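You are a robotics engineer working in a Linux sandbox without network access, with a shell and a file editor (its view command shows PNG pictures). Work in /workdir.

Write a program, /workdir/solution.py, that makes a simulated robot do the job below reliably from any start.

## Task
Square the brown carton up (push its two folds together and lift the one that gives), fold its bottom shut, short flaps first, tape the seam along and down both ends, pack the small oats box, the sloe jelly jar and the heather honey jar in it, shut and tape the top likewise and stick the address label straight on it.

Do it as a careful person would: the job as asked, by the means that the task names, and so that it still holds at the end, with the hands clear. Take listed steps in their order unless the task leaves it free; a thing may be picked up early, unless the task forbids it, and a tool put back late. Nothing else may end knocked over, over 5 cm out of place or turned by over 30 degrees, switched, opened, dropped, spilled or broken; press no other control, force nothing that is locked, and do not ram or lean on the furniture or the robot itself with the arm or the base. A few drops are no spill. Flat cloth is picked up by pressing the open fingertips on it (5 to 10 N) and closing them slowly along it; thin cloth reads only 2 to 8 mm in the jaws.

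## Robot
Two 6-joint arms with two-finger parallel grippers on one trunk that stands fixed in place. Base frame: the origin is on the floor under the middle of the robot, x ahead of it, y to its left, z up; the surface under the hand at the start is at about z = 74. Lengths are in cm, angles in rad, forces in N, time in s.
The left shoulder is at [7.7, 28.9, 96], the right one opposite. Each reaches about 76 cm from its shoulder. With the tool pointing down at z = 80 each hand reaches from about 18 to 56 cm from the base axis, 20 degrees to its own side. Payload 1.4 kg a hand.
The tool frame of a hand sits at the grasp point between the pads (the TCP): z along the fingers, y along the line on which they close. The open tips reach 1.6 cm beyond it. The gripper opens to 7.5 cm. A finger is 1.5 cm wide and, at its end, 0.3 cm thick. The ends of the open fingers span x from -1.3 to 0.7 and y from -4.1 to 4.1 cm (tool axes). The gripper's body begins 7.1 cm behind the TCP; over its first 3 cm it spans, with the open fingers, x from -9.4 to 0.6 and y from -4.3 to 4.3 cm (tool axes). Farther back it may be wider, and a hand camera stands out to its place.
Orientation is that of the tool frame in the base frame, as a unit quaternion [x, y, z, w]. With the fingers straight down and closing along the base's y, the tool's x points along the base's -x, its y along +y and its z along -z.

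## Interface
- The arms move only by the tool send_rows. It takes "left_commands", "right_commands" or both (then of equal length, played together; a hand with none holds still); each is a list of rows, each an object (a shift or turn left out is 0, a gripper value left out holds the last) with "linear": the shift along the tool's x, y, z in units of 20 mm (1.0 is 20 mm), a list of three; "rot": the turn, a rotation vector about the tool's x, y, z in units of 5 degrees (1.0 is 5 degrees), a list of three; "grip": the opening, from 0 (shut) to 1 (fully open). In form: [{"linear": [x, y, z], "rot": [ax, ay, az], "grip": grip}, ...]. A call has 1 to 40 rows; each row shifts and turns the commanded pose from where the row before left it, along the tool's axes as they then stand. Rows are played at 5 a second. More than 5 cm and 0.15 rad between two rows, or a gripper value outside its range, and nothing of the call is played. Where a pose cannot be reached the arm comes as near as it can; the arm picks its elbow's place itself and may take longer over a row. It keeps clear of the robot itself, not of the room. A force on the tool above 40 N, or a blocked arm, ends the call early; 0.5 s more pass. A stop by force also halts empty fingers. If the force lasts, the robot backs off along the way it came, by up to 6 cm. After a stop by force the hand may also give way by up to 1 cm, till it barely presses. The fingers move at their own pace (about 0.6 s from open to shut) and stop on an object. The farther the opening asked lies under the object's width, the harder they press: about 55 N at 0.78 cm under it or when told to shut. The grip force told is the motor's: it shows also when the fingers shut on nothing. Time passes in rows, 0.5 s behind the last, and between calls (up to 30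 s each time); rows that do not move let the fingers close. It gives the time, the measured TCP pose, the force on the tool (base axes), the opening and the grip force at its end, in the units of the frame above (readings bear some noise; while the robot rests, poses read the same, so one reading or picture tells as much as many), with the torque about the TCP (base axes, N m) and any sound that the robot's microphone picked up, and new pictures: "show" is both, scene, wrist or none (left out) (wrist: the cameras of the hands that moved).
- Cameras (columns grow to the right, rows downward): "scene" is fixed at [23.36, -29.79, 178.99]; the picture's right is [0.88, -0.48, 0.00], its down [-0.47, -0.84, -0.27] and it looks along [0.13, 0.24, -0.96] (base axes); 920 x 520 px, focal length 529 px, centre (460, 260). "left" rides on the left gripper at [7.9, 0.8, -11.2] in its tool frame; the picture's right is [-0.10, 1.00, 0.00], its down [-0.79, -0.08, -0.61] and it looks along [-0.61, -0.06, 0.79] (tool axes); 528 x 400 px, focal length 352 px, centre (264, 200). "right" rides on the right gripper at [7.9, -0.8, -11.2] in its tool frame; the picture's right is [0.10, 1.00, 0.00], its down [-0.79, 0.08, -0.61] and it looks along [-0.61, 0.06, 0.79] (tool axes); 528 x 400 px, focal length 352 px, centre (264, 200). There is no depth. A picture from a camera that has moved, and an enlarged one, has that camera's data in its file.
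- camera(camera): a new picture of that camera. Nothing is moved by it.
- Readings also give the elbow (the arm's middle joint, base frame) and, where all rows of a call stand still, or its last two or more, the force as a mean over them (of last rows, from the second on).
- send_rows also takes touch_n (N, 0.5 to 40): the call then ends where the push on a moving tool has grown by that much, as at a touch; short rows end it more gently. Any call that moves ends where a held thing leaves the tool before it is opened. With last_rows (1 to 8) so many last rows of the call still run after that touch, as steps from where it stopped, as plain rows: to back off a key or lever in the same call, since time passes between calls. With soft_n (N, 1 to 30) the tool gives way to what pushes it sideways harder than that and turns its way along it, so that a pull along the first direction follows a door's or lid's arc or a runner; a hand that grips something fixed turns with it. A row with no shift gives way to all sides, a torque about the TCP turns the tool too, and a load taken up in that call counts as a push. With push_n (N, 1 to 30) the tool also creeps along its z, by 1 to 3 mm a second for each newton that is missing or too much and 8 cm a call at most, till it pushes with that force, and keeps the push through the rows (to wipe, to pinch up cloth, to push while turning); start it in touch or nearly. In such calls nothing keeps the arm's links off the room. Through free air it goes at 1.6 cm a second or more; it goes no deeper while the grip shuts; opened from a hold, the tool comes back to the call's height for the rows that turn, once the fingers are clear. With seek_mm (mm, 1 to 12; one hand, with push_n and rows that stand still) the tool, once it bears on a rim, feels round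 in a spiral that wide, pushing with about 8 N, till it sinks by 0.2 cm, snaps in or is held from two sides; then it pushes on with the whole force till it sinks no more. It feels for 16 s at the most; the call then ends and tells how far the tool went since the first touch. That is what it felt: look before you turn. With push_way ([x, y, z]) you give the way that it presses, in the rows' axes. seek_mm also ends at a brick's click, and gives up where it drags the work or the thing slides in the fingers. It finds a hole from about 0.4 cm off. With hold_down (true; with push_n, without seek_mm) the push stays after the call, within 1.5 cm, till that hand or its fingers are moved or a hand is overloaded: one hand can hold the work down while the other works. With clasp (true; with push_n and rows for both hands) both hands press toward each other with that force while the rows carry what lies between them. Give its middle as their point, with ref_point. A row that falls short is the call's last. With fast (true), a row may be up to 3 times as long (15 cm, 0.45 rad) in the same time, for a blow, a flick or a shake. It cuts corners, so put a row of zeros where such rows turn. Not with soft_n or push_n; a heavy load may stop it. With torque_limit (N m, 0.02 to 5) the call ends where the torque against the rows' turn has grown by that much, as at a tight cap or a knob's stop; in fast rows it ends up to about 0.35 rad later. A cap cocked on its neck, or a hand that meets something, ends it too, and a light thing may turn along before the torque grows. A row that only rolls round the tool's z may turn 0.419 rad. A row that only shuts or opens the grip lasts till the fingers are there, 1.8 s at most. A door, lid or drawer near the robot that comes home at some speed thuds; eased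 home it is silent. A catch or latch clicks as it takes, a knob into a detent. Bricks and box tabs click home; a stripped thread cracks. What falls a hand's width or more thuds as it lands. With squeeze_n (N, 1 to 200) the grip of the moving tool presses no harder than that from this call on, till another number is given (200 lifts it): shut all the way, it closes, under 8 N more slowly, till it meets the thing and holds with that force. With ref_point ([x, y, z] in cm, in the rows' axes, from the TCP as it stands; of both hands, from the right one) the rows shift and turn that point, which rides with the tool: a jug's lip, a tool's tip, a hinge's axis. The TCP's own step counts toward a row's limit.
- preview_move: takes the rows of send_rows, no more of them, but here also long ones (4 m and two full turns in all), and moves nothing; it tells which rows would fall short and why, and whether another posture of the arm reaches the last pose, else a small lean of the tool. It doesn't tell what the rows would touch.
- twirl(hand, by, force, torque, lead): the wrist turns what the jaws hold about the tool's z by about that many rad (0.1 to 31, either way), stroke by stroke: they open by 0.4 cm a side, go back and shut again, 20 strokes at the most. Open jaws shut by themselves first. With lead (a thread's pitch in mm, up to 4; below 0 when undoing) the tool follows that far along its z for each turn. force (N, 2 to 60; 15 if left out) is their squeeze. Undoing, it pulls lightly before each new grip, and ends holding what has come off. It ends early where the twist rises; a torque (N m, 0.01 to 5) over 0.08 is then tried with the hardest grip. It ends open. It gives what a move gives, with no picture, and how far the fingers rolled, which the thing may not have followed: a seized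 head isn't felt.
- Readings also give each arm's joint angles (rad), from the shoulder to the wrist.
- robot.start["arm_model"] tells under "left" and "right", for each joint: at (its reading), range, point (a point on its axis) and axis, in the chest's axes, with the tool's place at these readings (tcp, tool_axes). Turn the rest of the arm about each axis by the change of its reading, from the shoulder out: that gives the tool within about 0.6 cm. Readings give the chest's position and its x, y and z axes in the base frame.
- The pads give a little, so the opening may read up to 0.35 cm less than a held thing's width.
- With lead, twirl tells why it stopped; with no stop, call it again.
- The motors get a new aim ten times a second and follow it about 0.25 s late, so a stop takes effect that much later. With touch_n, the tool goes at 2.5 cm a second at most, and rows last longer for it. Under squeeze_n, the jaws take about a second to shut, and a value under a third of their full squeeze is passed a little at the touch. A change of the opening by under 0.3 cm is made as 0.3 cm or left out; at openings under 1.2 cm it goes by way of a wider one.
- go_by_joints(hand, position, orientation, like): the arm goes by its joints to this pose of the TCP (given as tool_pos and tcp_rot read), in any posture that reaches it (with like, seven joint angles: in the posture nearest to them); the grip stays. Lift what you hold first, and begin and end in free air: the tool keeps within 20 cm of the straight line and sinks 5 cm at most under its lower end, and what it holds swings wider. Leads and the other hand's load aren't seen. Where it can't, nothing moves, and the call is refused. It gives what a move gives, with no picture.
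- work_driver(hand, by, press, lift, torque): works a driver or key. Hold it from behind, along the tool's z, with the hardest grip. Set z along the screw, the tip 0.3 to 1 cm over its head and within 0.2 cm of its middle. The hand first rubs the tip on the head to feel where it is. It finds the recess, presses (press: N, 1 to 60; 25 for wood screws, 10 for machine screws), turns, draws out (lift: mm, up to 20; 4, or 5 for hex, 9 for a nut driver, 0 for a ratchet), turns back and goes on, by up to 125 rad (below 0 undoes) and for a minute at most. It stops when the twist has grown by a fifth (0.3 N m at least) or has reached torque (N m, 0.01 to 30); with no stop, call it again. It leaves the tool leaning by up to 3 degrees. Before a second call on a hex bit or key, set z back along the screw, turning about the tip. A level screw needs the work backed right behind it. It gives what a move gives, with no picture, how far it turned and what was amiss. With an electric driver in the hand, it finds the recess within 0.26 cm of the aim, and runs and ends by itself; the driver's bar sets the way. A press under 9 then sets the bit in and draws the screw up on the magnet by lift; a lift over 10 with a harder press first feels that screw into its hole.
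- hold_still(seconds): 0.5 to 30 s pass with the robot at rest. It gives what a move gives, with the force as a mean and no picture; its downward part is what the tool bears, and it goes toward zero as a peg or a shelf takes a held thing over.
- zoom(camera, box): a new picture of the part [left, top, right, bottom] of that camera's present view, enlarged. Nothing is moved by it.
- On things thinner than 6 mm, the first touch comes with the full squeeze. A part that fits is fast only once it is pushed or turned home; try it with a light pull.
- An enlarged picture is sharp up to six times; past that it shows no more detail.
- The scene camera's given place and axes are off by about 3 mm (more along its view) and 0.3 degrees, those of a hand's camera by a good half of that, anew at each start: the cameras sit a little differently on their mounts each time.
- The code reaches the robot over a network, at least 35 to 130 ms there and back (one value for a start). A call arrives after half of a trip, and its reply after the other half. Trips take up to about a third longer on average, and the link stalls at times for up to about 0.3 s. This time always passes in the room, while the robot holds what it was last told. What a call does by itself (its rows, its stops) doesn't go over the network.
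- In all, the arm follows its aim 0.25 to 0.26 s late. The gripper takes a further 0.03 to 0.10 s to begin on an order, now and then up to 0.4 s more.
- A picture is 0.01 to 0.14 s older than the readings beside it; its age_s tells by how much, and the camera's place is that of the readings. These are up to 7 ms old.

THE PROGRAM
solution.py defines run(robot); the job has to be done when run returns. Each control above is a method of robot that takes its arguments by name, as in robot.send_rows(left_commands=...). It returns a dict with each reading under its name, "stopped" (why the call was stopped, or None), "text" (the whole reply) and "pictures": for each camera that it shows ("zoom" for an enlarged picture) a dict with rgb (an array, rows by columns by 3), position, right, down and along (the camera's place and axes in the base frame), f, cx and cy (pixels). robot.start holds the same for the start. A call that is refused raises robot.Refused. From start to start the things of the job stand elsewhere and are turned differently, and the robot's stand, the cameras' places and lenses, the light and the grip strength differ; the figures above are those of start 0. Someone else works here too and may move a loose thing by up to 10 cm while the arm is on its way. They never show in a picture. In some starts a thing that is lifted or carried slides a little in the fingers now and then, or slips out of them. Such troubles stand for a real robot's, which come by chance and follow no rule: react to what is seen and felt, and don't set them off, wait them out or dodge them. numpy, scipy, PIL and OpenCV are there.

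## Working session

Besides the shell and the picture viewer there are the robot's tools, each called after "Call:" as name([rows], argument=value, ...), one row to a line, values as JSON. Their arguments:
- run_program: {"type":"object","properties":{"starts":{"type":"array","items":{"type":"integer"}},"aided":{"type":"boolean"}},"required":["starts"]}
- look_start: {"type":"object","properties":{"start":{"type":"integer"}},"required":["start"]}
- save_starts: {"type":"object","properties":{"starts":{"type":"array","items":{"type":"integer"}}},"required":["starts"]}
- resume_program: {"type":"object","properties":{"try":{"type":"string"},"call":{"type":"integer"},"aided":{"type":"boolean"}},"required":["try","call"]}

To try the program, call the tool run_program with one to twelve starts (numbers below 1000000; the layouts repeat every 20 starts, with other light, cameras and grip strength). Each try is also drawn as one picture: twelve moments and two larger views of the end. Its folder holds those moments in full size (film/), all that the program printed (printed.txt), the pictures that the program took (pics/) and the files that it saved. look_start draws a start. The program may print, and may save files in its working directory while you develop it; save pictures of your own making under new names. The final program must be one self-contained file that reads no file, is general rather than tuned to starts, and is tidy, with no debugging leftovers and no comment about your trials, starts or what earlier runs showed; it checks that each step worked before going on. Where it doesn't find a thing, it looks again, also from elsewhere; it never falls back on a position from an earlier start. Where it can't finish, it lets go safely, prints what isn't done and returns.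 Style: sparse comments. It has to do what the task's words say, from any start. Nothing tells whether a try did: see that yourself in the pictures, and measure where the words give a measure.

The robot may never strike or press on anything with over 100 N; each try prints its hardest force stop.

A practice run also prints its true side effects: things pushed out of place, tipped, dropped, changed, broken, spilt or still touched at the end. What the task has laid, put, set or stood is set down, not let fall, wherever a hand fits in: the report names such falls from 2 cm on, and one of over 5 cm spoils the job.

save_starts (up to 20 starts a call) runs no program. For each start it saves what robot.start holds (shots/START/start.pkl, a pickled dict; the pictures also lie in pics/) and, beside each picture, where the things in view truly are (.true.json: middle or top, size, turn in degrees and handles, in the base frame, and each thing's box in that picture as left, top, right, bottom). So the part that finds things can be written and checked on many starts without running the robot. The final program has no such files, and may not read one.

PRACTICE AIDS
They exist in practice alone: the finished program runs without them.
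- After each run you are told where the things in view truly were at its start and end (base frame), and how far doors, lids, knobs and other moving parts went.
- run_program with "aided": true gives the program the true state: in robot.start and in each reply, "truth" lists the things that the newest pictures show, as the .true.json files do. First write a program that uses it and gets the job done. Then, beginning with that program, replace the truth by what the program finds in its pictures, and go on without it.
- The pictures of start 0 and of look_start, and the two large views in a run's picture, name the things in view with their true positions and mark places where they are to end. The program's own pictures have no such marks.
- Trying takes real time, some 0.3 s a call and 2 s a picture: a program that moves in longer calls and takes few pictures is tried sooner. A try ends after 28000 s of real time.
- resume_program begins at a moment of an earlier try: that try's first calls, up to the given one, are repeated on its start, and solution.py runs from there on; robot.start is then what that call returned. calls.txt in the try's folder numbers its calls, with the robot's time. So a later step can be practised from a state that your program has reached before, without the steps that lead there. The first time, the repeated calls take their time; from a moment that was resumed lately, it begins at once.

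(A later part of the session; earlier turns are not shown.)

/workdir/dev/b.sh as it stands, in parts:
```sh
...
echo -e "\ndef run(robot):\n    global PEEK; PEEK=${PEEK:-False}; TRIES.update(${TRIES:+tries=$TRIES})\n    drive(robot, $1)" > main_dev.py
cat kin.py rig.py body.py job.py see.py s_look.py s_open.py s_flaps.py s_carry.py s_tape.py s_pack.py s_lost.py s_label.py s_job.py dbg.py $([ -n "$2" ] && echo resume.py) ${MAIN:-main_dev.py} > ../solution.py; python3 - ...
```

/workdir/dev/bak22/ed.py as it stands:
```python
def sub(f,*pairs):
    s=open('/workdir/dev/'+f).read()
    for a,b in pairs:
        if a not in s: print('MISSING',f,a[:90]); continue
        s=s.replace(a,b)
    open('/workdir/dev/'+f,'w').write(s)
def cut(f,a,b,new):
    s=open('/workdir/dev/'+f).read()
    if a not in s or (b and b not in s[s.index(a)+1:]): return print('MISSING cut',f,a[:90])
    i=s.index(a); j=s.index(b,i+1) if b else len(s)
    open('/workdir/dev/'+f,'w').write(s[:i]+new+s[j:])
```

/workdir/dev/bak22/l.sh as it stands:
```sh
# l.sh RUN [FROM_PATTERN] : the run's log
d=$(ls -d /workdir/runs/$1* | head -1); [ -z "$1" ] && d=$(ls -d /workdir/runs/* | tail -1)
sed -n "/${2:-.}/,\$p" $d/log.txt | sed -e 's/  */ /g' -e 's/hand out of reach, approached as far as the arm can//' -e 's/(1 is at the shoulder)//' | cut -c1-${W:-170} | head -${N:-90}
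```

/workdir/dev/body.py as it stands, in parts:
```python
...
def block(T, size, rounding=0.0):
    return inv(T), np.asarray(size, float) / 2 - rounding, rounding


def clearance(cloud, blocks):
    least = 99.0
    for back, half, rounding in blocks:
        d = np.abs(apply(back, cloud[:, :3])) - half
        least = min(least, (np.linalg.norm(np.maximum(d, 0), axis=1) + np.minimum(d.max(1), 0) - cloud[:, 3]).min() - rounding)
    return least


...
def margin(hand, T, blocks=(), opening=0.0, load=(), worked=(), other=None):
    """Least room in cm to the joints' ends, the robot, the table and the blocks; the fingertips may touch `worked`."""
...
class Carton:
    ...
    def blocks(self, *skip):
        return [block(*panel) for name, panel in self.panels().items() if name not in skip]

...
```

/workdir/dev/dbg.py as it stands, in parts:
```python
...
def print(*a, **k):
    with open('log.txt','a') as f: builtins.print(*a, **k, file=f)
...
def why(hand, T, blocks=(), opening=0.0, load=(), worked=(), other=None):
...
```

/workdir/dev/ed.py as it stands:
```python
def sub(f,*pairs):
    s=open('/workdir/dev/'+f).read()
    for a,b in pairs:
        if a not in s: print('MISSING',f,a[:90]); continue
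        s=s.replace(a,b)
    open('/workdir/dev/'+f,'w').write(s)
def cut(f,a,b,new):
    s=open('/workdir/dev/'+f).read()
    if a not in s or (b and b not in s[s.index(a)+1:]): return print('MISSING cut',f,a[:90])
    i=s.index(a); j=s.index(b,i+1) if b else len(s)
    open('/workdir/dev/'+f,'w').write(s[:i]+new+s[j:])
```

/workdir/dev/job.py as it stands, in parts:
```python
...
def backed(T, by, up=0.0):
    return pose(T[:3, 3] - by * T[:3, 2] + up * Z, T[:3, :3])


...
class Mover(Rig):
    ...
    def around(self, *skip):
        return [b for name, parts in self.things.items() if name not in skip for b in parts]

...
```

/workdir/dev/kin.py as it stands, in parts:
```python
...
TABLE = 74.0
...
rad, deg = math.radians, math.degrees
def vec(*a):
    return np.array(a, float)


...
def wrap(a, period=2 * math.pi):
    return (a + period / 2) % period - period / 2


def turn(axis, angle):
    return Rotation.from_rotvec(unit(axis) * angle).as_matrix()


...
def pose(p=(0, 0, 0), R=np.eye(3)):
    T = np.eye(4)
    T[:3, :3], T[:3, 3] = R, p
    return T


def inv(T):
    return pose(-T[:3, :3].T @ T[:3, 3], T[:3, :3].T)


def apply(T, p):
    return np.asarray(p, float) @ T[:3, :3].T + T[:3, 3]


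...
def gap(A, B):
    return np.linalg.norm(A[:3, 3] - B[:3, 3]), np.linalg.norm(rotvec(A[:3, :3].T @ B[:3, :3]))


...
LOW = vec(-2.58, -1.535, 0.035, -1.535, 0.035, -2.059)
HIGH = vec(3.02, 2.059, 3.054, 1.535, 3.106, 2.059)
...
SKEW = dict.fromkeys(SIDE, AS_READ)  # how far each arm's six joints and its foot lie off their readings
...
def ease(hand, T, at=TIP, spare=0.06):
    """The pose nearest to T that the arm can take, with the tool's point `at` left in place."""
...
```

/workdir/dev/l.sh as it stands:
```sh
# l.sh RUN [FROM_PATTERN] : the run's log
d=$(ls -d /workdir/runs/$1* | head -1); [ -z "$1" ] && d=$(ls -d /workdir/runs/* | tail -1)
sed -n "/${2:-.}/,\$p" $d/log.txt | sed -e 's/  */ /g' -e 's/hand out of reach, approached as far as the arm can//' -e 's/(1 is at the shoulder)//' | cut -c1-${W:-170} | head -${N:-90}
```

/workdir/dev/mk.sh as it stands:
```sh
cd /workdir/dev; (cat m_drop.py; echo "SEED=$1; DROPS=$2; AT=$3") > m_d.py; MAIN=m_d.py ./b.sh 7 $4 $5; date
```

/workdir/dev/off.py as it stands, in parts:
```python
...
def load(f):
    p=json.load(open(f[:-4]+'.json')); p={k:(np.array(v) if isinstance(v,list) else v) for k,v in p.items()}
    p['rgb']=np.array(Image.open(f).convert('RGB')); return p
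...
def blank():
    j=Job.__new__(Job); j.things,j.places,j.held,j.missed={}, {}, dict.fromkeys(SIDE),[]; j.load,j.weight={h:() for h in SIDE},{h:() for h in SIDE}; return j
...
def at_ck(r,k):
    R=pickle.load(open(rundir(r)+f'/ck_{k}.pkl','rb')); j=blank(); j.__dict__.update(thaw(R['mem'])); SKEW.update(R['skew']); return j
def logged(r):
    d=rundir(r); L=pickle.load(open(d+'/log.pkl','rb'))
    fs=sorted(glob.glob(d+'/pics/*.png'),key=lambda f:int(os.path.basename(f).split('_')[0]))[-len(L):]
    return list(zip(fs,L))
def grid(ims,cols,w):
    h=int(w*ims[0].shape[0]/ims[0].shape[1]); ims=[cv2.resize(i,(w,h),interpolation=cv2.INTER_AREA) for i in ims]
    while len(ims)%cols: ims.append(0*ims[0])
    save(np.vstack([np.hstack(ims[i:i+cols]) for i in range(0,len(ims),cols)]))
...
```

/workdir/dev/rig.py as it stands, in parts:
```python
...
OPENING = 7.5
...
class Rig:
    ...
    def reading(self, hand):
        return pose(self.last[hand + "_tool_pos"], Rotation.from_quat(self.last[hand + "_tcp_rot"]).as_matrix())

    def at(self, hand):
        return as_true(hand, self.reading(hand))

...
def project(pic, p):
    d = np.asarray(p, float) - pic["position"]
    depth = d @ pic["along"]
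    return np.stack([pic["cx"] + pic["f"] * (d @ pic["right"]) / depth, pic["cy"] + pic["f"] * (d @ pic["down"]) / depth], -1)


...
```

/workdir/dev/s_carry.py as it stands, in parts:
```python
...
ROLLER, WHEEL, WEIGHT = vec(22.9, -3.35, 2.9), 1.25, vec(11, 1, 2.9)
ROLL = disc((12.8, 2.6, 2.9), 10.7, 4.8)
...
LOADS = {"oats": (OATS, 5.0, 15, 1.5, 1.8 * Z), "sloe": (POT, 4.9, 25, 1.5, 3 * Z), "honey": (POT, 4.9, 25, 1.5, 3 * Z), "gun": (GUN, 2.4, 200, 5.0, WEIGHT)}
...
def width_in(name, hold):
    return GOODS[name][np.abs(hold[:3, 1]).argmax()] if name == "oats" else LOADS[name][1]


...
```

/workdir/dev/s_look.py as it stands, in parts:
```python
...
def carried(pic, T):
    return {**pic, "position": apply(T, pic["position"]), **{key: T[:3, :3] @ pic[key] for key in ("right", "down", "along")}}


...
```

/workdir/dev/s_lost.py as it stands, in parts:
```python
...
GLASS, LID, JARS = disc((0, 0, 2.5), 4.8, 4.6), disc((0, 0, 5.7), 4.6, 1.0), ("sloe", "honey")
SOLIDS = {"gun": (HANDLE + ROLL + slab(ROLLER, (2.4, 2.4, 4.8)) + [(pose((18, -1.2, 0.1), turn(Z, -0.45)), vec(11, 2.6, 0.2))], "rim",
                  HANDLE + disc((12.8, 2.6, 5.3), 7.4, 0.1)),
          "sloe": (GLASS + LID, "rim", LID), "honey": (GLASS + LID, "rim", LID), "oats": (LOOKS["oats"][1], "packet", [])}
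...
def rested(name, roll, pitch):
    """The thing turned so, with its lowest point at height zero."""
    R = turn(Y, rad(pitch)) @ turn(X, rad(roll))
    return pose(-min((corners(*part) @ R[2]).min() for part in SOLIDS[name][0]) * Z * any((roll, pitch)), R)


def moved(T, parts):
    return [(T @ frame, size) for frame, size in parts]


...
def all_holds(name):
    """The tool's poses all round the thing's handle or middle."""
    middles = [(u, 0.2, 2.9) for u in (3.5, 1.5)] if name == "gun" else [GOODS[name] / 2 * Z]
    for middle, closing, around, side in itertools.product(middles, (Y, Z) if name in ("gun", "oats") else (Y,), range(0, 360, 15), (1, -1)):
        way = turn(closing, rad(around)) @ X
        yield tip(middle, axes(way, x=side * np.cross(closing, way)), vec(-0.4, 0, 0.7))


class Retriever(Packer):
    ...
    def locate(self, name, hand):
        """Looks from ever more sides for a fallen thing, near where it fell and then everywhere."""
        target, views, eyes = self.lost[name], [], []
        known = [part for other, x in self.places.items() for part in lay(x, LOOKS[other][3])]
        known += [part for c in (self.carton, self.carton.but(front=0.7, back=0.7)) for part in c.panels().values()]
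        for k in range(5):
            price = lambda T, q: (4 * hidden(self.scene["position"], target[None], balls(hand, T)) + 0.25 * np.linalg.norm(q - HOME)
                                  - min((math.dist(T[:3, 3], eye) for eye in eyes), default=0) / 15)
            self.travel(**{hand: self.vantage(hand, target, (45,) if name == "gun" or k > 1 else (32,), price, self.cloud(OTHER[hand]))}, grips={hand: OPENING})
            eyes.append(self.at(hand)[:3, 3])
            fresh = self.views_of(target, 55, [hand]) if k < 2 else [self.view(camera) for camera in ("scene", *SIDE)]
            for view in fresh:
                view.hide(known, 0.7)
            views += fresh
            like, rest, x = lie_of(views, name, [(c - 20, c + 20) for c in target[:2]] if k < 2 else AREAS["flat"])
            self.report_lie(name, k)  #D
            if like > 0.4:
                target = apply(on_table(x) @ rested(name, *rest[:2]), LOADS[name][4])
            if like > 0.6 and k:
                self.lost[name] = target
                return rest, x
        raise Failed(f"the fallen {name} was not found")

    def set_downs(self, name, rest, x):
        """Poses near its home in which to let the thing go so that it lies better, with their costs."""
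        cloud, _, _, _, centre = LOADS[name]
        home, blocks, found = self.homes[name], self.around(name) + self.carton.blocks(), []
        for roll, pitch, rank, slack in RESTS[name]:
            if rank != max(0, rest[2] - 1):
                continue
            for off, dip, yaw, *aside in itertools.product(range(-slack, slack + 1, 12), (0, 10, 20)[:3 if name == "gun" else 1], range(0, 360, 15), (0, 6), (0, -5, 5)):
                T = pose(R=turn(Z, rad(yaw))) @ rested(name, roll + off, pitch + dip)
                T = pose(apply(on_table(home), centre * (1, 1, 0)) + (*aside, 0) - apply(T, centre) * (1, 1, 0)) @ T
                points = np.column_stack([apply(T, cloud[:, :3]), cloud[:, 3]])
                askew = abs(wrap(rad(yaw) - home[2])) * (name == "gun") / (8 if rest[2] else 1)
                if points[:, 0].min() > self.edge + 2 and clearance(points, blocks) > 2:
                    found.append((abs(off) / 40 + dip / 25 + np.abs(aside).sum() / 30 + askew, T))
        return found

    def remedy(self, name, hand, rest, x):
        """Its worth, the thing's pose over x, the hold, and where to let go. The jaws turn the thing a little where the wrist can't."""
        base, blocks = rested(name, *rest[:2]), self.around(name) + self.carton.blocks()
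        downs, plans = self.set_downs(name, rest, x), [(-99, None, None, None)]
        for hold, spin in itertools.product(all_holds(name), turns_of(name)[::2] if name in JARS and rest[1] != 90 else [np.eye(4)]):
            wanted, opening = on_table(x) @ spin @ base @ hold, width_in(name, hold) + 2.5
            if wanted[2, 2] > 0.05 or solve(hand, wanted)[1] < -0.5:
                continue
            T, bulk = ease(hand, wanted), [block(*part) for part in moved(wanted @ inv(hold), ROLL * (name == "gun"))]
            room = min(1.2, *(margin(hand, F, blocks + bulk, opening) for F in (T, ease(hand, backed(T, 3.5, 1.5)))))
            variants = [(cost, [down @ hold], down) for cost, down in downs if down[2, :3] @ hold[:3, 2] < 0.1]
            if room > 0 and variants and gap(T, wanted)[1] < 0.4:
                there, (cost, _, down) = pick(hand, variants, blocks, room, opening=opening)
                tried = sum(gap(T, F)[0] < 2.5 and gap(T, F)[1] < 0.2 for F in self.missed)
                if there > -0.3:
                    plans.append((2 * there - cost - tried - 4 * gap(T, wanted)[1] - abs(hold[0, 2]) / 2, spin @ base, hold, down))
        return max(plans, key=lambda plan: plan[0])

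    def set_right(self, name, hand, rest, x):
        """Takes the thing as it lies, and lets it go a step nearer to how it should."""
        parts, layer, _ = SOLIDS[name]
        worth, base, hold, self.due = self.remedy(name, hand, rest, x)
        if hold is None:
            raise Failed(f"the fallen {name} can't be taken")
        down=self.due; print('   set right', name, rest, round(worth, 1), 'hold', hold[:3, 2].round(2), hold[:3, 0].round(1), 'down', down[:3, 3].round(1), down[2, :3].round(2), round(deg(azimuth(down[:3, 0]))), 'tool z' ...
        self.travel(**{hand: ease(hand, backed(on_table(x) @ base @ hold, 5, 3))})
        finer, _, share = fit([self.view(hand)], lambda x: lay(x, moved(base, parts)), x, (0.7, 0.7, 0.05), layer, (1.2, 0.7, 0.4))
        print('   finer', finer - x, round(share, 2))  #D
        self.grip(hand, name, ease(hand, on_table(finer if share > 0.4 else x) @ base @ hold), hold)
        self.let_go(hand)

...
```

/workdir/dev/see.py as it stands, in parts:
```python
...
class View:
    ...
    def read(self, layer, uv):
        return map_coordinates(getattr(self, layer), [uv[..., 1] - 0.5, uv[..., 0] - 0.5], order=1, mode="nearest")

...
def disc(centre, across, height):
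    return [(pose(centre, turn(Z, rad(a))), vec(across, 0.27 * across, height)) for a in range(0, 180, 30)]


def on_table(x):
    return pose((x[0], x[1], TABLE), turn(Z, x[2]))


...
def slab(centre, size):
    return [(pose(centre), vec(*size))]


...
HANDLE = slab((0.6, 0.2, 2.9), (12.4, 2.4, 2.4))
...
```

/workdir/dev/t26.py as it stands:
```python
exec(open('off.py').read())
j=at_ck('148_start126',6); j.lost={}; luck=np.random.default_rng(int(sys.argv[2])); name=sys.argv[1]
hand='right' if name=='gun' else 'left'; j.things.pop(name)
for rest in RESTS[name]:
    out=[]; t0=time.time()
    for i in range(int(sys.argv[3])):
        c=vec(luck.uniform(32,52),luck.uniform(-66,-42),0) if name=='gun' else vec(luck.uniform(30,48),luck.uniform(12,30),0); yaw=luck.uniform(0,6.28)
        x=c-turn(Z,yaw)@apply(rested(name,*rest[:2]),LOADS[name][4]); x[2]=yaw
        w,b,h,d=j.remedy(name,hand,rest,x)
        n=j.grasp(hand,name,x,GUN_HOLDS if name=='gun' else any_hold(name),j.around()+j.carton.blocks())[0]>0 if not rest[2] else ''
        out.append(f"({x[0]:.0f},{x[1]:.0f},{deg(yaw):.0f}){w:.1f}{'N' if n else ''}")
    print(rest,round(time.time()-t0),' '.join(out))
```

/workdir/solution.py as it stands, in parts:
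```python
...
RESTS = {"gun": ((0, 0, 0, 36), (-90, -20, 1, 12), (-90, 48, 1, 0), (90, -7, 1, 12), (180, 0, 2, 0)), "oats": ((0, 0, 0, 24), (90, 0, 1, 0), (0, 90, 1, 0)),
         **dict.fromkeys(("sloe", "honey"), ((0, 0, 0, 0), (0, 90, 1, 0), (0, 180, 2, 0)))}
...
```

```bash
cd /workdir/dev; cat > t27.py <<'EOF'
exec(open('off.py').read())
j=at_ck('148_start126',6); name='honey'; j.things.pop(name); print(j.places,j.homes[name],j.edge, LOW,HIGH)
rest=RESTS[name][1]; blocks=j.around()+j.carton.blocks()
for x in (vec(38,19,rad(359)),vec(40,17,rad(49)),vec(44,19,rad(200))):
    downs=j.set_downs(name,rest,x); print(len(downs))
    for hold in all_holds(name):
        T=on_table(x)@rested(name,*rest[:2])@hold
        if T[2,2]<-0.3 and hold[2,2]<-0.3: print(hold[:3,2].round(2),hold[:3,0].round(1),why('left',T,blocks,7.4),why('left',ease('left',T),blocks,7.4),round(gap(T,ease('left',T))[1],2),max((margin('left',d@hold,blocks,7.4) for c,d in downs),default=0).__round__(1))
EOF
python3 t27.py
```

```text
{'leaflet': array([ 61.92, -18.8 ,   0.06]), 'label': array([54.53, 18.41, -0.62]), 'gun': array([ 29.91, -54.61,   0.3 ]), 'honey': array([23.08, 15.56,  0.  ]), 'oats': array([39.17, 27.75,  1.3 ]), 'sloe': array([27.99, 25.05,  0.  ])} [23.08 15.56  0.  ] 18.0 [-2.58 -1.53  0.04 -1.53  0.04 -2.06] [3.02 2.06 3.05 1.53 3.11 2.06]
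96
[ 0.87  0.   -0.5 ] [-0.5  0.  -0.9] b(56,16):-2.8 b(56,16):-2.8 0.0 0.5
[ 0.87  0.   -0.5 ] [0.5 0.  0.9] j5:-25.8 b(39,27):1.1 0.8 -0.6
[ 0.71  0.   -0.71] [-0.7  0.  -0.7] j3:-13.2 b(56,16):-2.7 0.26 2.3
[ 0.71  0.   -0.71] [ 0.7 -0.   0.7] j5:-27.5 b(56,16):-0.0 0.88 1.9
[ 0.5   0.   -0.87] [-0.9  0.  -0.5] reach:-19.4 b(56,16):-2.7 0.51 3.4
[ 0.5   0.   -0.87] [0.9 0.  0.5] j5:-29.2 b(56,16):-0.5 0.98 4.1
96
[ 0.87  0.   -0.5 ] [-0.5  0.  -0.9] b(54,18):-1.2 b(54,18):-1.2 0.0 0.5
[ 0.87  0.   -0.5 ] [0.5 0.  0.9] j5:-3.7 b(54,18):-0.7 0.15 -0.6
[ 0.71  0.   -0.71] [-0.7  0.  -0.7] b(54,18):-1.0 b(54,18):-1.0 0.0 2.3
[ 0.71  0.   -0.71] [ 0.7 -0.   0.7] j5:-9.5 b(54,18):-1.5 0.28 1.9
[ 0.5   0.   -0.87] [-0.9  0.  -0.5] j3:-7.6 b(39,27):-1.4 0.13 3.4
[ 0.5   0.   -0.87] [0.9 0.  0.5] j5:-16.4 b(54,18):-1.0 0.42 4.1
96
[ 0.87  0.   -0.5 ] [-0.5  0.  -0.9] j5:-5.5 b(39,27):1.2 0.18 0.5
[ 0.87  0.   -0.5 ] [0.5 0.  0.9] b(39,27):0.3 b(39,27):0.3 0.0 -0.6
[ 0.71  0.   -0.71] [-0.7  0.  -0.7] j5:-5.4 b(39,27):1.1 0.16 2.3
[ 0.71  0.   -0.71] [ 0.7 -0.   0.7] b(39,27):0.6 b(39,27):0.6 0.0 1.9
[ 0.5   0.   -0.87] [-0.9  0.  -0.5] j5:-8.1 table:-1.1 0.18 3.4
[ 0.5   0.   -0.87] [0.9 0.  0.5] table:-0.2 table:-0.2 0.0 4.1
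```

```bash
cd /workdir/dev; cat > p1.py <<'EOF'
from ed import *
cut('s_lost.py','    def set_downs(','    def remedy(','''    def set_downs(self, name, rest):
        """Poses near its home in which to let the thing go, with their costs: so that it lies better, or else handier."""
        cloud, _, _, _, centre = LOADS[name]
        home, blocks, found = self.homes[name], self.around(name) + self.carton.blocks(), []
        dips, places = ((0, 10, 20), [(0, 6), (0, -5, 5)]) if name == "gun" else ((0,), [(0, -6, 6, 12), (0, -6, 6)])
        for roll, pitch, rank, slack in RESTS[name]:
            same = (roll, pitch) == rest[:2] and rank > 0
            if rank != max(0, rest[2] - 1) and not (same and name != "gun"):
                continue
            for off, dip, yaw, *aside in itertools.product(range(-slack, slack + 1, 12), dips, np.radians(np.arange(0, 360, 15)), *places):
                T = pose(R=turn(Z, yaw)) @ rested(name, roll + off, pitch + dip)
                T = pose(apply(on_table(home), centre * (1, 1, 0)) + (*aside, 0) - apply(T, centre) * (1, 1, 0)) @ T
                points = np.column_stack([apply(T, cloud[:, :3]), cloud[:, 3]])
                askew = abs(wrap(yaw - home[2])) / (8 if rest[2] else 1) if name == "gun" else same * (3 + abs(yaw - math.pi))
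                if points[:, 0].min() > self.edge + 2 and points[:, 1].max() < self.end - 3 and clearance(points, blocks) > 1.5:
                    found.append((abs(off) / 40 + dip / 25 + np.abs(aside).sum() / 30 + askew, T))
        return found

''')
sub('s_lost.py',('self.set_downs(name, rest, x)','self.set_downs(name, rest)'),('- abs(hold[0, 2]) / 2,','- abs(hold[0, 2]) / 2 * (name == "gun"),'))
EOF
python3 p1.py; timeout 500 python3 t26.py honey 0 6 & timeout 300 python3 t26.py oats 0 6; wait; ./mk.sh 1 "[('gun',-90,0,1),('gun',-90,50,1),('gun',-125,10,4)]" "{'right':(42,-50),'left':(38,18)}" 148_start126 6
```

```text
(0, 0, 0, 24) 9 (41,17,15)2.4N (30,27,328)-99.0 (41,25,196)2.4N (47,27,1)0.4N (45,13,263)1.3N (33,28,195)2.4N
(90, 0, 1, 0) 12 (35,21,10)0.4 (34,23,233)-99.0 (41,21,359)0.3 (49,23,234)-99.0 (41,20,49)0.4 (41,21,112)0.1
(0, 90, 1, 0) 19 (37,29,336)-0.1 (37,21,116)1.3 (42,17,141)-0.6 (47,17,224)1.3 (31,29,283)-0.7 (33,27,21)2.4
(0, 0, 0, 0) 20 (41,17,15)2.4N (30,27,328)2.4N (41,25,196)0.9N (47,27,1)2.2N (45,13,263)2.4N (33,28,195)2.0N
(0, 90, 1, 0) 4 (32,19,10)-2.7 (34,26,233)-99.0 (38,19,359)-3.4 (49,27,234)-99.0 (40,17,49)-1.6 (44,19,112)1.6
(0, 180, 2, 0) 23 (39,28,336)0.6 (36,22,116)1.6 (41,18,141)2.4 (46,16,224)2.4 (32,27,283)-1.6 (34,28,21)-2.5
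148_start126 call 176
built
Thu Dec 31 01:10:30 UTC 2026
```

Call:
resume_program(try="148_start126", call=176, aided=true)

```text
start 126: the program ran to its end; ended at 335 s after 34 calls; force stops 0; side effects: none; picture: runs/153_start126/film.png
truly, at the start (base frame, cm): brown carton middle [29.2, -5.2, 74.2], turned -91.0 degrees; small oats box middle [39.5, 27.8, 75.8], turned 75.0 degrees; brown carton inside top [24.8, -5.1, 81.8], turned -91.0 degrees; sloe jelly jar middle [32.4, 11.3, 77.1], turned 141.0 degrees; heather honey jar middle [23.5, 15.5, 77.1], turned -40.0 degrees; address label middle [55.0, 18.5, 81.5], turned -126.0 degrees; brown carton left wall middle [29.3, -1.7, 74.8], turned to 2.0 degrees (shut 90.0, open 0.0); brown carton left bottom flap middle [20.8, -1.6, 74.8], turned to 0.0 degrees (shut 90.0, open 0.0); brown carton front bottom flap middle [20.4, -5.1, 74.2], turned to 0.0 degrees (shut 90.0, open 0.0); brown carton back wall middle [29.1, -20.2, 75.1], turned to 178.0 degrees (shut 90.0, open 0.0); brown carton left top flap middle [37.8, -1.8, 74.8], turned to 0.0 degrees (shut 90.0, open 0.0); brown carton front top flap middle [38.1, -5.3, 74.2], turned to 0.0 degrees (shut 90.0, open 0.0); brown carton back bottom flap middle [20.2, -20.1, 75.1], turned to 0.0 degrees (shut 90.0, open 0.0); brown carton back top flap middle [38.0, -20.3, 75.1], turned to 0.0 degrees (shut 90.0, open 0.0); label feeder middle [57.1, 16.9, 77.7], turned -126.0 degrees
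truly, at the end (base frame, cm): brown carton middle [31.1, -14.5, 86.6], turned -76.0 degrees; small oats box middle [39.5, 27.8, 75.8], turned 75.0 degrees; brown carton inside top [38.5, -12.7, 91.1], turned -76.0 degrees; heather honey jar middle [23.5, 15.5, 77.1], turned -40.0 degrees; address label middle [55.0, 18.5, 81.5], turned -126.0 degrees; brown carton right bottom flap middle [40.3, -19.8, 91.4], turned to 89.6 degrees (shut 90.0, open 0.0); brown carton right wall middle [41.3, -23.5, 86.6], turned to 90.1 degrees (shut 90.0, open 0.0); brown carton front bottom flap middle [31.1, -14.5, 95.5], turned to -0.1 degrees (shut 90.0, open 0.0); brown carton back bottom flap middle [45.9, -10.7, 95.5], turned to 0.6 degrees (shut 90.0, open 0.0); brown carton right top flap middle [41.3, -23.5, 78.2], turned to 0.0 degrees (shut 90.0, open 0.0); brown carton left bottom flap middle [36.8, -5.5, 91.3], turned to 90.1 degrees (shut 90.0, open 0.0); red tape gun middle [48.3, -60.6, 78.9], turned 146.0 degrees; brown carton left wall middle [35.8, -1.8, 86.6], turned to 90.1 degrees (shut 90.0, open 0.0); brown carton back wall middle [46.0, -10.7, 86.6], turned to 89.9 degrees (shut 90.0, open 0.0); brown carton front top flap middle [31.1, -14.5, 77.8], turned to 0.4 degrees (shut 90.0, open 0.0); brown carton left top flap middle [35.8, -1.8, 78.2], turned to -0.0 degrees (shut 90.0, open 0.0)
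truly, parts that move: brown carton left wall turns from 90 (shut) to 0 (open) degrees: 2 at the start, 2 to 90.1 on the way, 90.1 at the end; brown carton left bottom flap turns from 90 (shut) to 0 (open) degrees: 0 at the start, 0 to 90.1 on the way, 90.1 at the end; brown carton front bottom flap turns from 90 (shut) to 0 (open) degrees: 0 at the start, -0.1 to 0 on the way, -0.1 at the end; brown carton back wall turns from 90 (shut) to 0 (open) degrees: 178 at the start, 89.9 to 178 on the way, 89.9 at the end; brown carton left top flap turns from 90 (shut) to 0 (open) degrees: 0 at the start, 0 to 0 on the way, -0 at the end; brown carton front top flap turns from 90 (shut) to 0 (open) degrees: 0 at the start, 0 to 0.4 on the way, 0.4 at the end; brown carton back bottom flap turns from 90 (shut) to 0 (open) degrees: 0 at the start, 0 to 0.6 on the way, 0.6 at the end; brown carton back top flap turns from 90 (shut) to 0 (open) degrees: 0 at the start, 0 to 0.9 on the way, 0.9 at the end
FAILED the fallen gun was not found
```

```bash
cd /workdir/dev; N=70 W=230 ./l.sh 153 drop
```

```text
#### drop gun -90 0 1 real 0
 take gun 2.0
 found gun k0 0.68 true[ 30.3 -54.8 76.9] yaw18.0 tilt0 err[-0.6 -0.2] 0
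 [260.0] gripped | r [ 34.1 -53.6 76.1] e[ 0.2 -0.5 0.6] r1.0 F[-1 -1 3] w2.17
== nothing () t279
 lie#4 k0 0.41 (-90, -20) [ 57. -63.3] 146 | 0.32 (180, 0) [ 57.2 -67.1] 169 | 0.32 (90, -7) [ 52.8 -67.7] 144 TRUE [ 56.1 -65.8 77.2] yaw146.0 tilt90
 lie#6 k1 0.54 (-90, -20) [ 57.1 -63.3] 147 | 0.33 (90, -7) [ 53.1 -67.7] 146 | 0.32 (180, 0) [ 56.9 -67.2] 159 TRUE [ 56.1 -65.8 77.2] yaw146.0 tilt90
 lie#9 k2 0.52 (-90, -20) [ 56.9 -63.3] 147 | 0.35 (180, 0) [ 57.1 -67. ] 163 | 0.28 (0, 0) [ 57. -66.6] 147 TRUE [ 56.1 -65.8 77.2] yaw146.0 tilt90
 lie#12 k3 0.51 (-90, -20) [ 57. -63.3] 147 | 0.35 (180, 0) [ 57. -67.1] 160 | 0.27 (0, 0) [ 57.4 -66.8] 145 TRUE [ 56.1 -65.8 77.2] yaw146.0 tilt90
 lie#15 k4 0.51 (-90, -20) [ 57. -63.4] 147 | 0.37 (180, 0) [ 57. -67.2] 161 | 0.27 (90, -7) [ 55.2 -69.4] 161 TRUE [ 56.1 -65.8 77.2] yaw146.0 tilt90
FAILED the fallen gun was not found
```

```bash
cd /workdir/dev; cat > p1.py <<'EOF'
from ed import *
sub('s_lost.py',('if like > 0.6 and k:','if k and like > max(0.45, 0.58 - 0.05 * k):'))
EOF
python3 p1.py; ./mk.sh 1 "[('gun',-90,0,1),('gun',-90,50,1),('gun',-125,10,4)]" "{'right':(42,-50),'left':(38,18)}" 148_start126 6
```

```text
148_start126 call 176
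built
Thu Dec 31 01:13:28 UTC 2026
```

Call:
resume_program(try="148_start126", call=176, aided=true)

```text
start 126: the program ran to its end; ended at 394 s after 63 calls; force stops 0; side effects: none; picture: runs/154_start126/film.png
truly, at the start (base frame, cm): brown carton middle [29.2, -5.2, 74.2], turned -91.0 degrees; small oats box middle [39.5, 27.8, 75.8], turned 75.0 degrees; brown carton inside top [24.8, -5.1, 81.8], turned -91.0 degrees; sloe jelly jar middle [32.4, 11.3, 77.1], turned 141.0 degrees; heather honey jar middle [23.5, 15.5, 77.1], turned -40.0 degrees; address label middle [55.0, 18.5, 81.5], turned -126.0 degrees; brown carton left wall middle [29.3, -1.7, 74.8], turned to 2.0 degrees (shut 90.0, open 0.0); brown carton left bottom flap middle [20.8, -1.6, 74.8], turned to 0.0 degrees (shut 90.0, open 0.0); brown carton front bottom flap middle [20.4, -5.1, 74.2], turned to 0.0 degrees (shut 90.0, open 0.0); brown carton back wall middle [29.1, -20.2, 75.1], turned to 178.0 degrees (shut 90.0, open 0.0); brown carton left top flap middle [37.8, -1.8, 74.8], turned to 0.0 degrees (shut 90.0, open 0.0); brown carton front top flap middle [38.1, -5.3, 74.2], turned to 0.0 degrees (shut 90.0, open 0.0); brown carton back bottom flap middle [20.2, -20.1, 75.1], turned to 0.0 degrees (shut 90.0, open 0.0); brown carton back top flap middle [38.0, -20.3, 75.1], turned to 0.0 degrees (shut 90.0, open 0.0); label feeder middle [57.1, 16.9, 77.7], turned -126.0 degrees
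truly, at the end (base frame, cm): brown carton middle [31.1, -14.5, 86.6], turned -76.0 degrees; small oats box middle [39.5, 27.8, 75.8], turned 75.0 degrees; brown carton inside top [38.5, -12.7, 91.1], turned -76.0 degrees; sloe jelly jar middle [28.4, 25.1, 77.1], turned 151.0 degrees; heather honey jar middle [23.5, 15.5, 77.1], turned -40.0 degrees; address label middle [55.0, 18.5, 81.5], turned -126.0 degrees; brown carton front bottom flap middle [31.1, -14.5, 95.5], turned to -0.1 degrees (shut 90.0, open 0.0); brown carton right bottom flap middle [40.3, -19.8, 91.4], turned to 89.6 degrees (shut 90.0, open 0.0); brown carton right wall middle [41.3, -23.5, 86.6], turned to 90.1 degrees (shut 90.0, open 0.0); brown carton left bottom flap middle [36.8, -5.5, 91.3], turned to 90.1 degrees (shut 90.0, open 0.0); brown carton back bottom flap middle [45.9, -10.7, 95.5], turned to 0.6 degrees (shut 90.0, open 0.0); brown carton left wall middle [35.8, -1.8, 86.6], turned to 90.1 degrees (shut 90.0, open 0.0); brown carton right top flap middle [41.3, -23.5, 78.2], turned to 0.0 degrees (shut 90.0, open 0.0); red tape gun middle [43.0, -47.9, 82.7], turned 130.0 degrees; brown carton front top flap middle [31.1, -14.5, 77.8], turned to 0.4 degrees (shut 90.0, open 0.0); brown carton back wall middle [46.0, -10.7, 86.6], turned to 89.9 degrees (shut 90.0, open 0.0)
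truly, parts that move: brown carton left wall turns from 90 (shut) to 0 (open) degrees: 2 at the start, 2 to 90.1 on the way, 90.1 at the end; brown carton left bottom flap turns from 90 (shut) to 0 (open) degrees: 0 at the start, 0 to 90.1 on the way, 90.1 at the end; brown carton front bottom flap turns from 90 (shut) to 0 (open) degrees: 0 at the start, -0.1 to 0 on the way, -0.1 at the end; brown carton back wall turns from 90 (shut) to 0 (open) degrees: 178 at the start, 89.9 to 178 on the way, 89.9 at the end; brown carton left top flap turns from 90 (shut) to 0 (open) degrees: 0 at the start, 0 to 0 on the way, -0 at the end; brown carton front top flap turns from 90 (shut) to 0 (open) degrees: 0 at the start, 0 to 0.4 on the way, 0.4 at the end; brown carton back bottom flap turns from 90 (shut) to 0 (open) degrees: 0 at the start, 0 to 0.6 on the way, 0.6 at the end; brown carton back top flap turns from 90 (shut) to 0 (open) degrees: 0 at the start, 0 to 0.9 on the way, 0.9 at the end
FAILED the hand does not get down to the gun
```

```bash
cd /workdir/dev; N=70 W=200 ./l.sh 154 drop
```

```text
#### drop gun -90 0 1 real 0
 take gun 2.0
 found gun k0 0.68 true[ 30.3 -54.8 76.9] yaw18.0 tilt0 err[-0.6 -0.2] 1
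 [260.1] gripped | r [ 34. -53.6 76.1] e[ 0.2 -0.5 0.6] r1.0 F[-2 0 2] w2.17
== nothing () t280
 lie#4 k0 0.60 (-90, -20) [ 46.3 -64.1] 94 | 0.35 (-90, 48) [ 44.1 -58.5] 72 | 0.27 (90, -7) [ 45.4 -38.8] 269 TRUE [ 43.9 -64.6 77.2] yaw93.0 tilt90
 lie#6 k1 0.61 (-90, -20) [ 46.1 -64.3] 93 | 0.40 (0, 0) [ 44.2 -65.5] 74 | 0.36 (180, 0) [ 43.7 -66.5] 94 TRUE [ 43.9 -64.6 77.2] yaw93.0 tilt90
 set right gun (-90, -20, 1, 12) 1.3 hold [-0.26 0.97 0. ] [ 1. 0.3 -0. ] down [ 50.4 -54.2 76.8] [ 0. -0.41 0.91] 150 tool z [-0.22 -0.89 -0.39]
 finer [-0.49 -0.08 0.01] 0.62
 [310.2] gripped | r [ 42.6 -60.9 79.1] e[ 0.4 -0.3 0.6] r1.1 F[ 5 -5 2] w3.39
 AMISS the gun is not in the jaws
== nothing () t319
 lie#9 k0 0.60 (-90, -20) [ 45.9 -64.3] 93 | 0.33 (180, 0) [ 43.1 -66.3] 93 | 0.32 (0, 0) [ 43.4 -65.8] 71 TRUE [ 43.5 -64.5 77.2] yaw93.0 tilt90
 lie#11 k1 0.60 (-90, -20) [ 45.8 -64.2] 93 | 0.36 (180, 0) [ 42.8 -66.5] 92 | 0.33 (-90, 48) [ 44.3 -58.4] 80 TRUE [ 43.5 -64.5 77.2] yaw93.0 tilt90
 set right gun (-90, -20, 1, 12) 1.3 hold [-0.5 0.87 0. ] [0.9 0.5 0. ] down [ 49.1 -56.8 76.8] [ 0. -0.41 0.91] 135 tool z [-0.21 -0.91 -0.35]
 finer [ 0.16 -0.07 0. ] 0.45
 [347.7] gripped | r [ 42.9 -60.6 79.1] e[ 0.5 -0.2 0.7] r1.1 F[ 3 -2 4] w4.51
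 AMISS the gun is not in the jaws
== nothing () t357
 lie#14 k0 0.59 (-90, -20) [ 45.8 -64.4] 93 | 0.33 (180, 0) [ 43.3 -66.3] 94 | 0.33 (0, 0) [ 43.3 -65.8] 71 TRUE [ 43.4 -64.5 77.2] yaw92.0 tilt90
 lie#16 k1 0.59 (-90, -20) [ 45.7 -64.2] 92 | 0.36 (180, 0) [ 42.9 -66.4] 92 | 0.34 (-90, 48) [ 44.3 -58.4] 80 TRUE [ 43.4 -64.5 77.2] yaw92.0 tilt90
 set right gun (-90, -20, 1, 12) 0.6 hold [ 0. 0. -1.] [-1. 0. -0.] down [ 29.5 -54.4 74. ] [0. 0. 1.] 15 tool z [ 0. 0. -1.]
 finer [ 0.02 -0.03 -0. ] 0.07
 AMISS the hand does not get down to the gun
FAILED the hand does not get down to the gun
```

```bash
cd /workdir/dev; cat > t24.py <<'EOF'
exec(open('off.py').read())
ims=[]
for r,idx,nm in (('154',(4,6,7,12),'red tape gun'),('148_start126',(106,108),'red tape gun'),('149',(7,18),'red tape gun')):
    L=logged(r)
    for i in idx:
        f,l=L[i-1]; p=load(f); t=[t for t in l['truth'] if t['name']==nm]
        if not t: continue
        t=t[0]
        if l['cam']!='scene':
            SKEW.update(l['skew']); j=blank(); j.last=l['last']; p=carried(p,j.at(l['cam'])@inv(j.reading(l['cam'])))
        R=turn(Z,rad(t['yaw']))@rested('gun',*{'154':(-90,-20),'149':(-90,48)}.get(r,(180,0)))[:3,:3]; G=pose(t['handles'][0],R)
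        c=apply(G,(7,0,0)); uv=project(p,c); d=(c-p['position'])@p['along']; h=p['f']*12/d
        M=np.array([[200/h,0,200-uv[0]*200/h],[0,200/h,200-uv[1]*200/h]]); im=cv2.warpAffine(p['rgb'],M,(400,400))
        for u in (0,3,6):
            for v,col in ((0,(0,255,0)),(-3,(0,255,255))):
                q=M@np.r_[project(p,apply(G,(u,v,-2.9))),1]; cv2.circle(im,(int(q[0]),int(q[1])),3,col,-1)
        ims.append(im)
grid(ims,4,330)
EOF
python3 t24.py
```

```text
(no output)
```

View /workdir/pics/z.jpg

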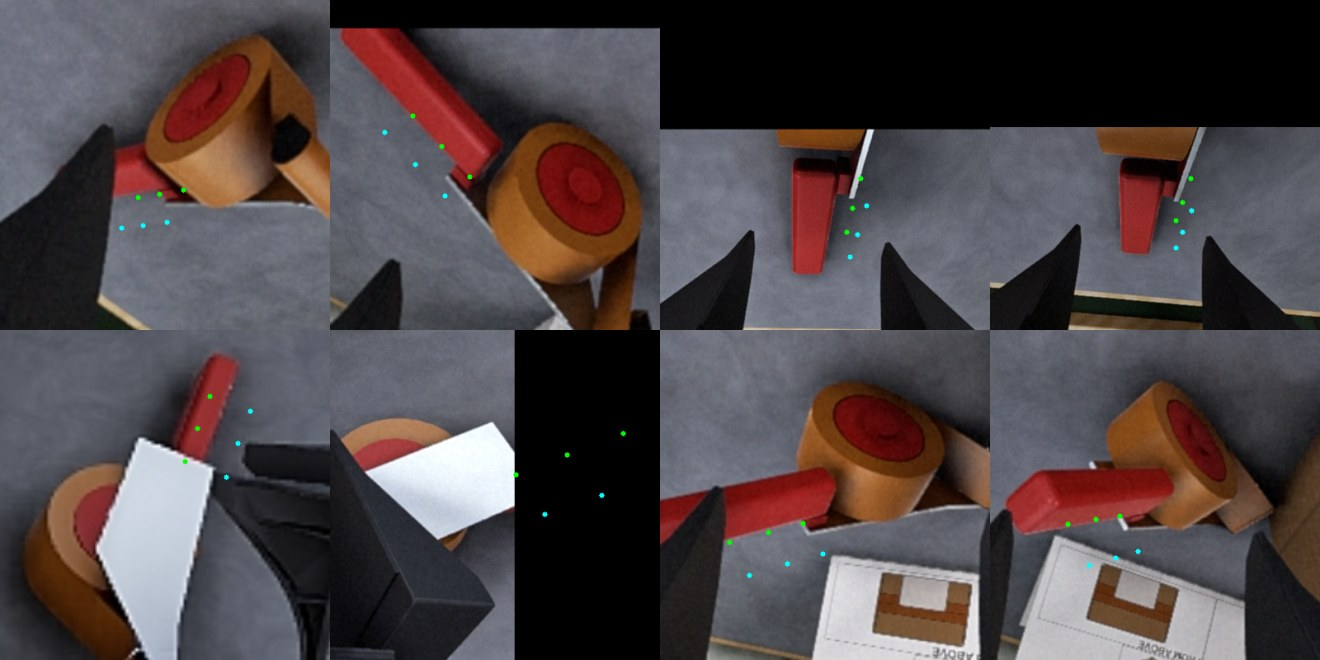

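```bash
cd /workdir/dev; cat > p1.py <<'EOF'
from ed import *
sub('s_lost.py',('''SOLIDS = {"gun": (HANDLE + ROLL + slab(ROLLER, (2.4, 2.4, 4.8)) + [(pose((18, -1.2, 0.1), turn(Z, -0.45)), vec(11, 2.6, 0.2))], "rim",
                  HANDLE + disc((12.8, 2.6, 5.3), 7.4, 0.1)),''','''PLATE = slab((9, 0.9, 0.1), (8.8, 5.8, 0.2)) + [(pose((18, -1.2, 0.1), turn(Z, -0.45)), vec(11, 2.6, 0.2))]
SOLIDS = {"gun": (HANDLE + ROLL + PLATE + slab(ROLLER, (2.4, 2.4, 4.8)), "rim", HANDLE + disc((12.8, 2.6, 2.9), 7.4, 4.85)),'''),
('for u in (3.5, 1.5)]','for u in (3.2, 2.2)]'),
('''base, blocks = rested(name, *rest[:2]), self.around(name) + self.carton.blocks()''','''base, blocks = rested(name, *rest[:2]), self.around(name) + self.carton.blocks() + [block(pose((55, -20, TABLE - 1)), (90, 150, 2.2))]'''),
('width_in(name, hold) + 2.5','min(OPENING, width_in(name, hold) + 3.6)'),
('''moved(wanted @ inv(hold), ROLL * (name == "gun"))]''','''moved(wanted @ inv(hold), (ROLL + slab((9, 0.9, 0.7), (8.8, 5.8, 1.4))) * (name == "gun"))]'''),
('''backed(on_table(x) @ base @ hold, 5, 3))})''','''backed(on_table(x) @ base @ hold, 5, 3))}, grips={hand: width_in(name, hold) + 3.6})'''),
('- abs(hold[0, 2]) / 2 * (name == "gun"),','+ (hold[0, 3] - abs(hold[0, 2])) / 2 * (name == "gun"),'),
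('room = min(1.2, *(','room = min(0.8, *('))
EOF
python3 p1.py; python3 t26.py gun 0 5;  ./mk.sh 1 "[('gun',-90,0,1),('gun',-90,50,1),('gun',-125,10,4)]" "{'right':(42,-50),'left':(38,18)}" 148_start126 6
```

```text
(0, 0, 0, 36) 22 (34,-63,15)3.2N (22,-42,328)2.5 (54,-45,196)3.2 (40,-48,1)2.8N (50,-54,263)3.2N
(-90, -20, 1, 12) 19 (45,-40,195)2.2 (28,-61,10)2.5 (39,-40,233)2.5 (34,-59,359)1.6 (56,-39,234)1.6
(-90, 48, 1, 0) 19 (44,-64,49)3.2 (52,-58,112)3.4 (34,-45,336)2.2 (45,-57,116)3.2 (51,-60,141)2.5
(90, -7, 1, 12) 19 (60,-55,224)0.8 (34,-35,283)2.3 (26,-46,21)2.4 (48,-68,162)-99.0 (37,-61,19)2.4
(180, 0, 2, 0) 18 (30,-66,33)3.0 (50,-50,242)3.0 (43,-52,131)3.0 (25,-45,334)-99.0 (52,-44,180)2.7
148_start126 call 176
built
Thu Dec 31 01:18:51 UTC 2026
```

Call:
resume_program(try="148_start126", call=176, aided=true)

```text
start 126: the program ran to its end; ended at 395 s after 66 calls; force stops 0; side effects: none; picture: runs/155_start126/film.png
truly, at the start (base frame, cm): brown carton middle [29.2, -5.2, 74.2], turned -91.0 degrees; small oats box middle [39.5, 27.8, 75.8], turned 75.0 degrees; brown carton inside top [24.8, -5.1, 81.8], turned -91.0 degrees; sloe jelly jar middle [32.4, 11.3, 77.1], turned 141.0 degrees; heather honey jar middle [23.5, 15.5, 77.1], turned -40.0 degrees; address label middle [55.0, 18.5, 81.5], turned -126.0 degrees; brown carton left wall middle [29.3, -1.7, 74.8], turned to 2.0 degrees (shut 90.0, open 0.0); brown carton left bottom flap middle [20.8, -1.6, 74.8], turned to 0.0 degrees (shut 90.0, open 0.0); brown carton front bottom flap middle [20.4, -5.1, 74.2], turned to 0.0 degrees (shut 90.0, open 0.0); brown carton back wall middle [29.1, -20.2, 75.1], turned to 178.0 degrees (shut 90.0, open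 0.0); brown carton left top flap middle [37.8, -1.8, 74.8], turned to 0.0 degrees (shut 90.0, open 0.0); brown carton front top flap middle [38.1, -5.3, 74.2], turned to 0.0 degrees (shut 90.0, open 0.0); brown carton back bottom flap middle [20.2, -20.1, 75.1], turned to 0.0 degrees (shut 90.0, open 0.0); brown carton back top flap middle [38.0, -20.3, 75.1], turned to 0.0 degrees (shut 90.0, open 0.0); label feeder middle [57.1, 16.9, 77.7], turned -126.0 degrees
truly, at the end (base frame, cm): brown carton middle [31.1, -14.5, 86.6], turned -76.0 degrees; small oats box middle [39.5, 27.8, 75.8], turned 75.0 degrees; brown carton inside top [38.5, -12.7, 91.1], turned -76.0 degrees; heather honey jar middle [23.5, 15.5, 77.1], turned -40.0 degrees; address label middle [55.0, 18.5, 81.5], turned -126.0 degrees; brown carton front bottom flap middle [31.1, -14.5, 95.5], turned to -0.1 degrees (shut 90.0, open 0.0); brown carton right bottom flap middle [40.3, -19.8, 91.4], turned to 89.6 degrees (shut 90.0, open 0.0); brown carton right wall middle [41.3, -23.5, 86.6], turned to 90.1 degrees (shut 90.0, open 0.0); brown carton left bottom flap middle [36.8, -5.5, 91.3], turned to 90.1 degrees (shut 90.0, open 0.0); brown carton back bottom flap middle [45.9, -10.7, 95.5], turned to 0.6 degrees (shut 90.0, open 0.0); brown carton left wall middle [35.8, -1.8, 86.6], turned to 90.1 degrees (shut 90.0, open 0.0); brown carton right top flap middle [41.3, -23.5, 78.2], turned to 0.0 degrees (shut 90.0, open 0.0); brown carton front top flap middle [31.1, -14.5, 77.8], turned to 0.4 degrees (shut 90.0, open 0.0); brown carton back wall middle [46.0, -10.7, 86.6], turned to 89.9 degrees (shut 90.0, open 0.0); red tape gun middle [42.6, -55.7, 78.9], turned 89.0 degrees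; brown carton left top flap middle [35.8, -1.8, 78.2], turned to -0.0 degrees (shut 90.0, open 0.0)
truly, parts that move: brown carton left wall turns from 90 (shut) to 0 (open) degrees: 2 at the start, 2 to 90.1 on the way, 90.1 at the end; brown carton left bottom flap turns from 90 (shut) to 0 (open) degrees: 0 at the start, 0 to 90.1 on the way, 90.1 at the end; brown carton front bottom flap turns from 90 (shut) to 0 (open) degrees: 0 at the start, -0.1 to 0 on the way, -0.1 at the end; brown carton back wall turns from 90 (shut) to 0 (open) degrees: 178 at the start, 89.9 to 178 on the way, 89.9 at the end; brown carton left top flap turns from 90 (shut) to 0 (open) degrees: 0 at the start, 0 to 0 on the way, -0 at the end; brown carton front top flap turns from 90 (shut) to 0 (open) degrees: 0 at the start, 0 to 0.4 on the way, 0.4 at the end; brown carton back bottom flap turns from 90 (shut) to 0 (open) degrees: 0 at the start, 0 to 0.6 on the way, 0.6 at the end; brown carton back top flap turns from 90 (shut) to 0 (open) degrees: 0 at the start, 0 to 0.9 on the way, 0.9 at the end
FAILED the gun is not in the jaws
```

```bash
cd /workdir/dev; N=70 W=200 ./l.sh 155 drop
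```

```text
#### drop gun -90 0 1 real 0
 take gun 2.0
 found gun k0 0.68 true[ 30.3 -54.8 76.9] yaw18.0 tilt0 err[-0.6 -0.2] 1
 [260.1] gripped | r [ 34.1 -53.5 76.1] e[ 0.2 -0.5 0.6] r1.1 F[-1 0 2] w2.17
== nothing () t280
 lie#4 k0 0.60 (-90, -20) [ 45.7 -64.7] 92 | 0.38 (90, -7) [ 42.4 -64.2] 104 | 0.32 (-90, 48) [ 36.7 -53.1] -3 TRUE [ 43.4 -65.1 77.2] yaw92.0 tilt90
 lie#6 k1 0.60 (-90, -20) [ 45.6 -64.7] 92 | 0.42 (90, -7) [ 40.5 -64.1] 96 | 0.38 (0, 0) [ 43.6 -65.9] 74 TRUE [ 43.4 -65.1 77.2] yaw92.0 tilt90
 set right gun (-90, -20, 1, 12) 1.8 hold [-0.26 0.97 0. ] [ 1. 0.3 -0. ] down [ 50.4 -54.2 76.8] [ 0. -0.41 0.91] 150 tool z [-0.22 -0.89 -0.39]
 finer [-0.47 -0.13 0. ] 0.46
 [308.8] gripped | r [ 42.2 -62.6 78.7] e[ 0.4 -0.3 0.4] r1.0 F[ 3 -4 2] w3.39
 AMISS the gun is not in the jaws
== nothing () t318
 lie#9 k0 0.59 (-90, -20) [ 45.4 -64.9] 91 | 0.42 (90, -7) [ 40.3 -64.2] 96 | 0.33 (0, 0) [ 43. -66.1] 70 TRUE [ 42.9 -65. 77.2] yaw90.0 tilt90
 lie#11 k1 0.59 (-90, -20) [ 45.2 -64.7] 91 | 0.41 (90, -7) [ 40. -64.] 93 | 0.34 (-90, 48) [ 45. -58.4] 90 TRUE [ 42.9 -65. 77.2] yaw90.0 tilt90
 set right gun (-90, -20, 1, 12) 1.1 hold [-0.5 0.87 0. ] [0.9 0.5 0. ] down [ 49.1 -56.8 76.8] [ 0. -0.41 0.91] 135 tool z [-0.21 -0.91 -0.35]
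 finer [ 0.03 -0.16 0.02] 0.47
 [346.6] gripped | r [ 42. -62.2 78.5] e[ 0.3 -0. 0.5] r0.6 F[-1 2 2] w3.39
 AMISS the gun is not in the jaws
== nothing () t356
 lie#14 k0 0.58 (-90, -20) [ 45.4 -64.9] 91 | 0.42 (90, -7) [ 40.2 -64.2] 95 | 0.33 (0, 0) [ 43. -66.2] 69 TRUE [ 42.9 -65. 77.2] yaw91.0 tilt90
 lie#16 k1 0.59 (-90, -20) [ 45.2 -64.7] 91 | 0.40 (90, -7) [ 39.9 -64. ] 92 | 0.34 (-90, 48) [ 45. -58.4] 90 TRUE [ 42.9 -65. 77.2] yaw91.0 tilt90
 set right gun (-90, -20, 1, 12) 0.9 hold [-0.26 0.97 0. ] [ 1. 0.3 -0. ] down [ 50.4 -54.2 76.8] [ 0. -0.41 0.91] 150 tool z [-0.22 -0.89 -0.39]
 finer [-0.7 -0.3 0. ] 0.42
 [386.2] gripped | r [ 41.7 -62.6 79. ] e[ 0.3 -0.1 0.3] r0.7 F[-4 4 0] w3.39
 AMISS the gun is not in the jaws
FAILED the gun is not in the jaws
```

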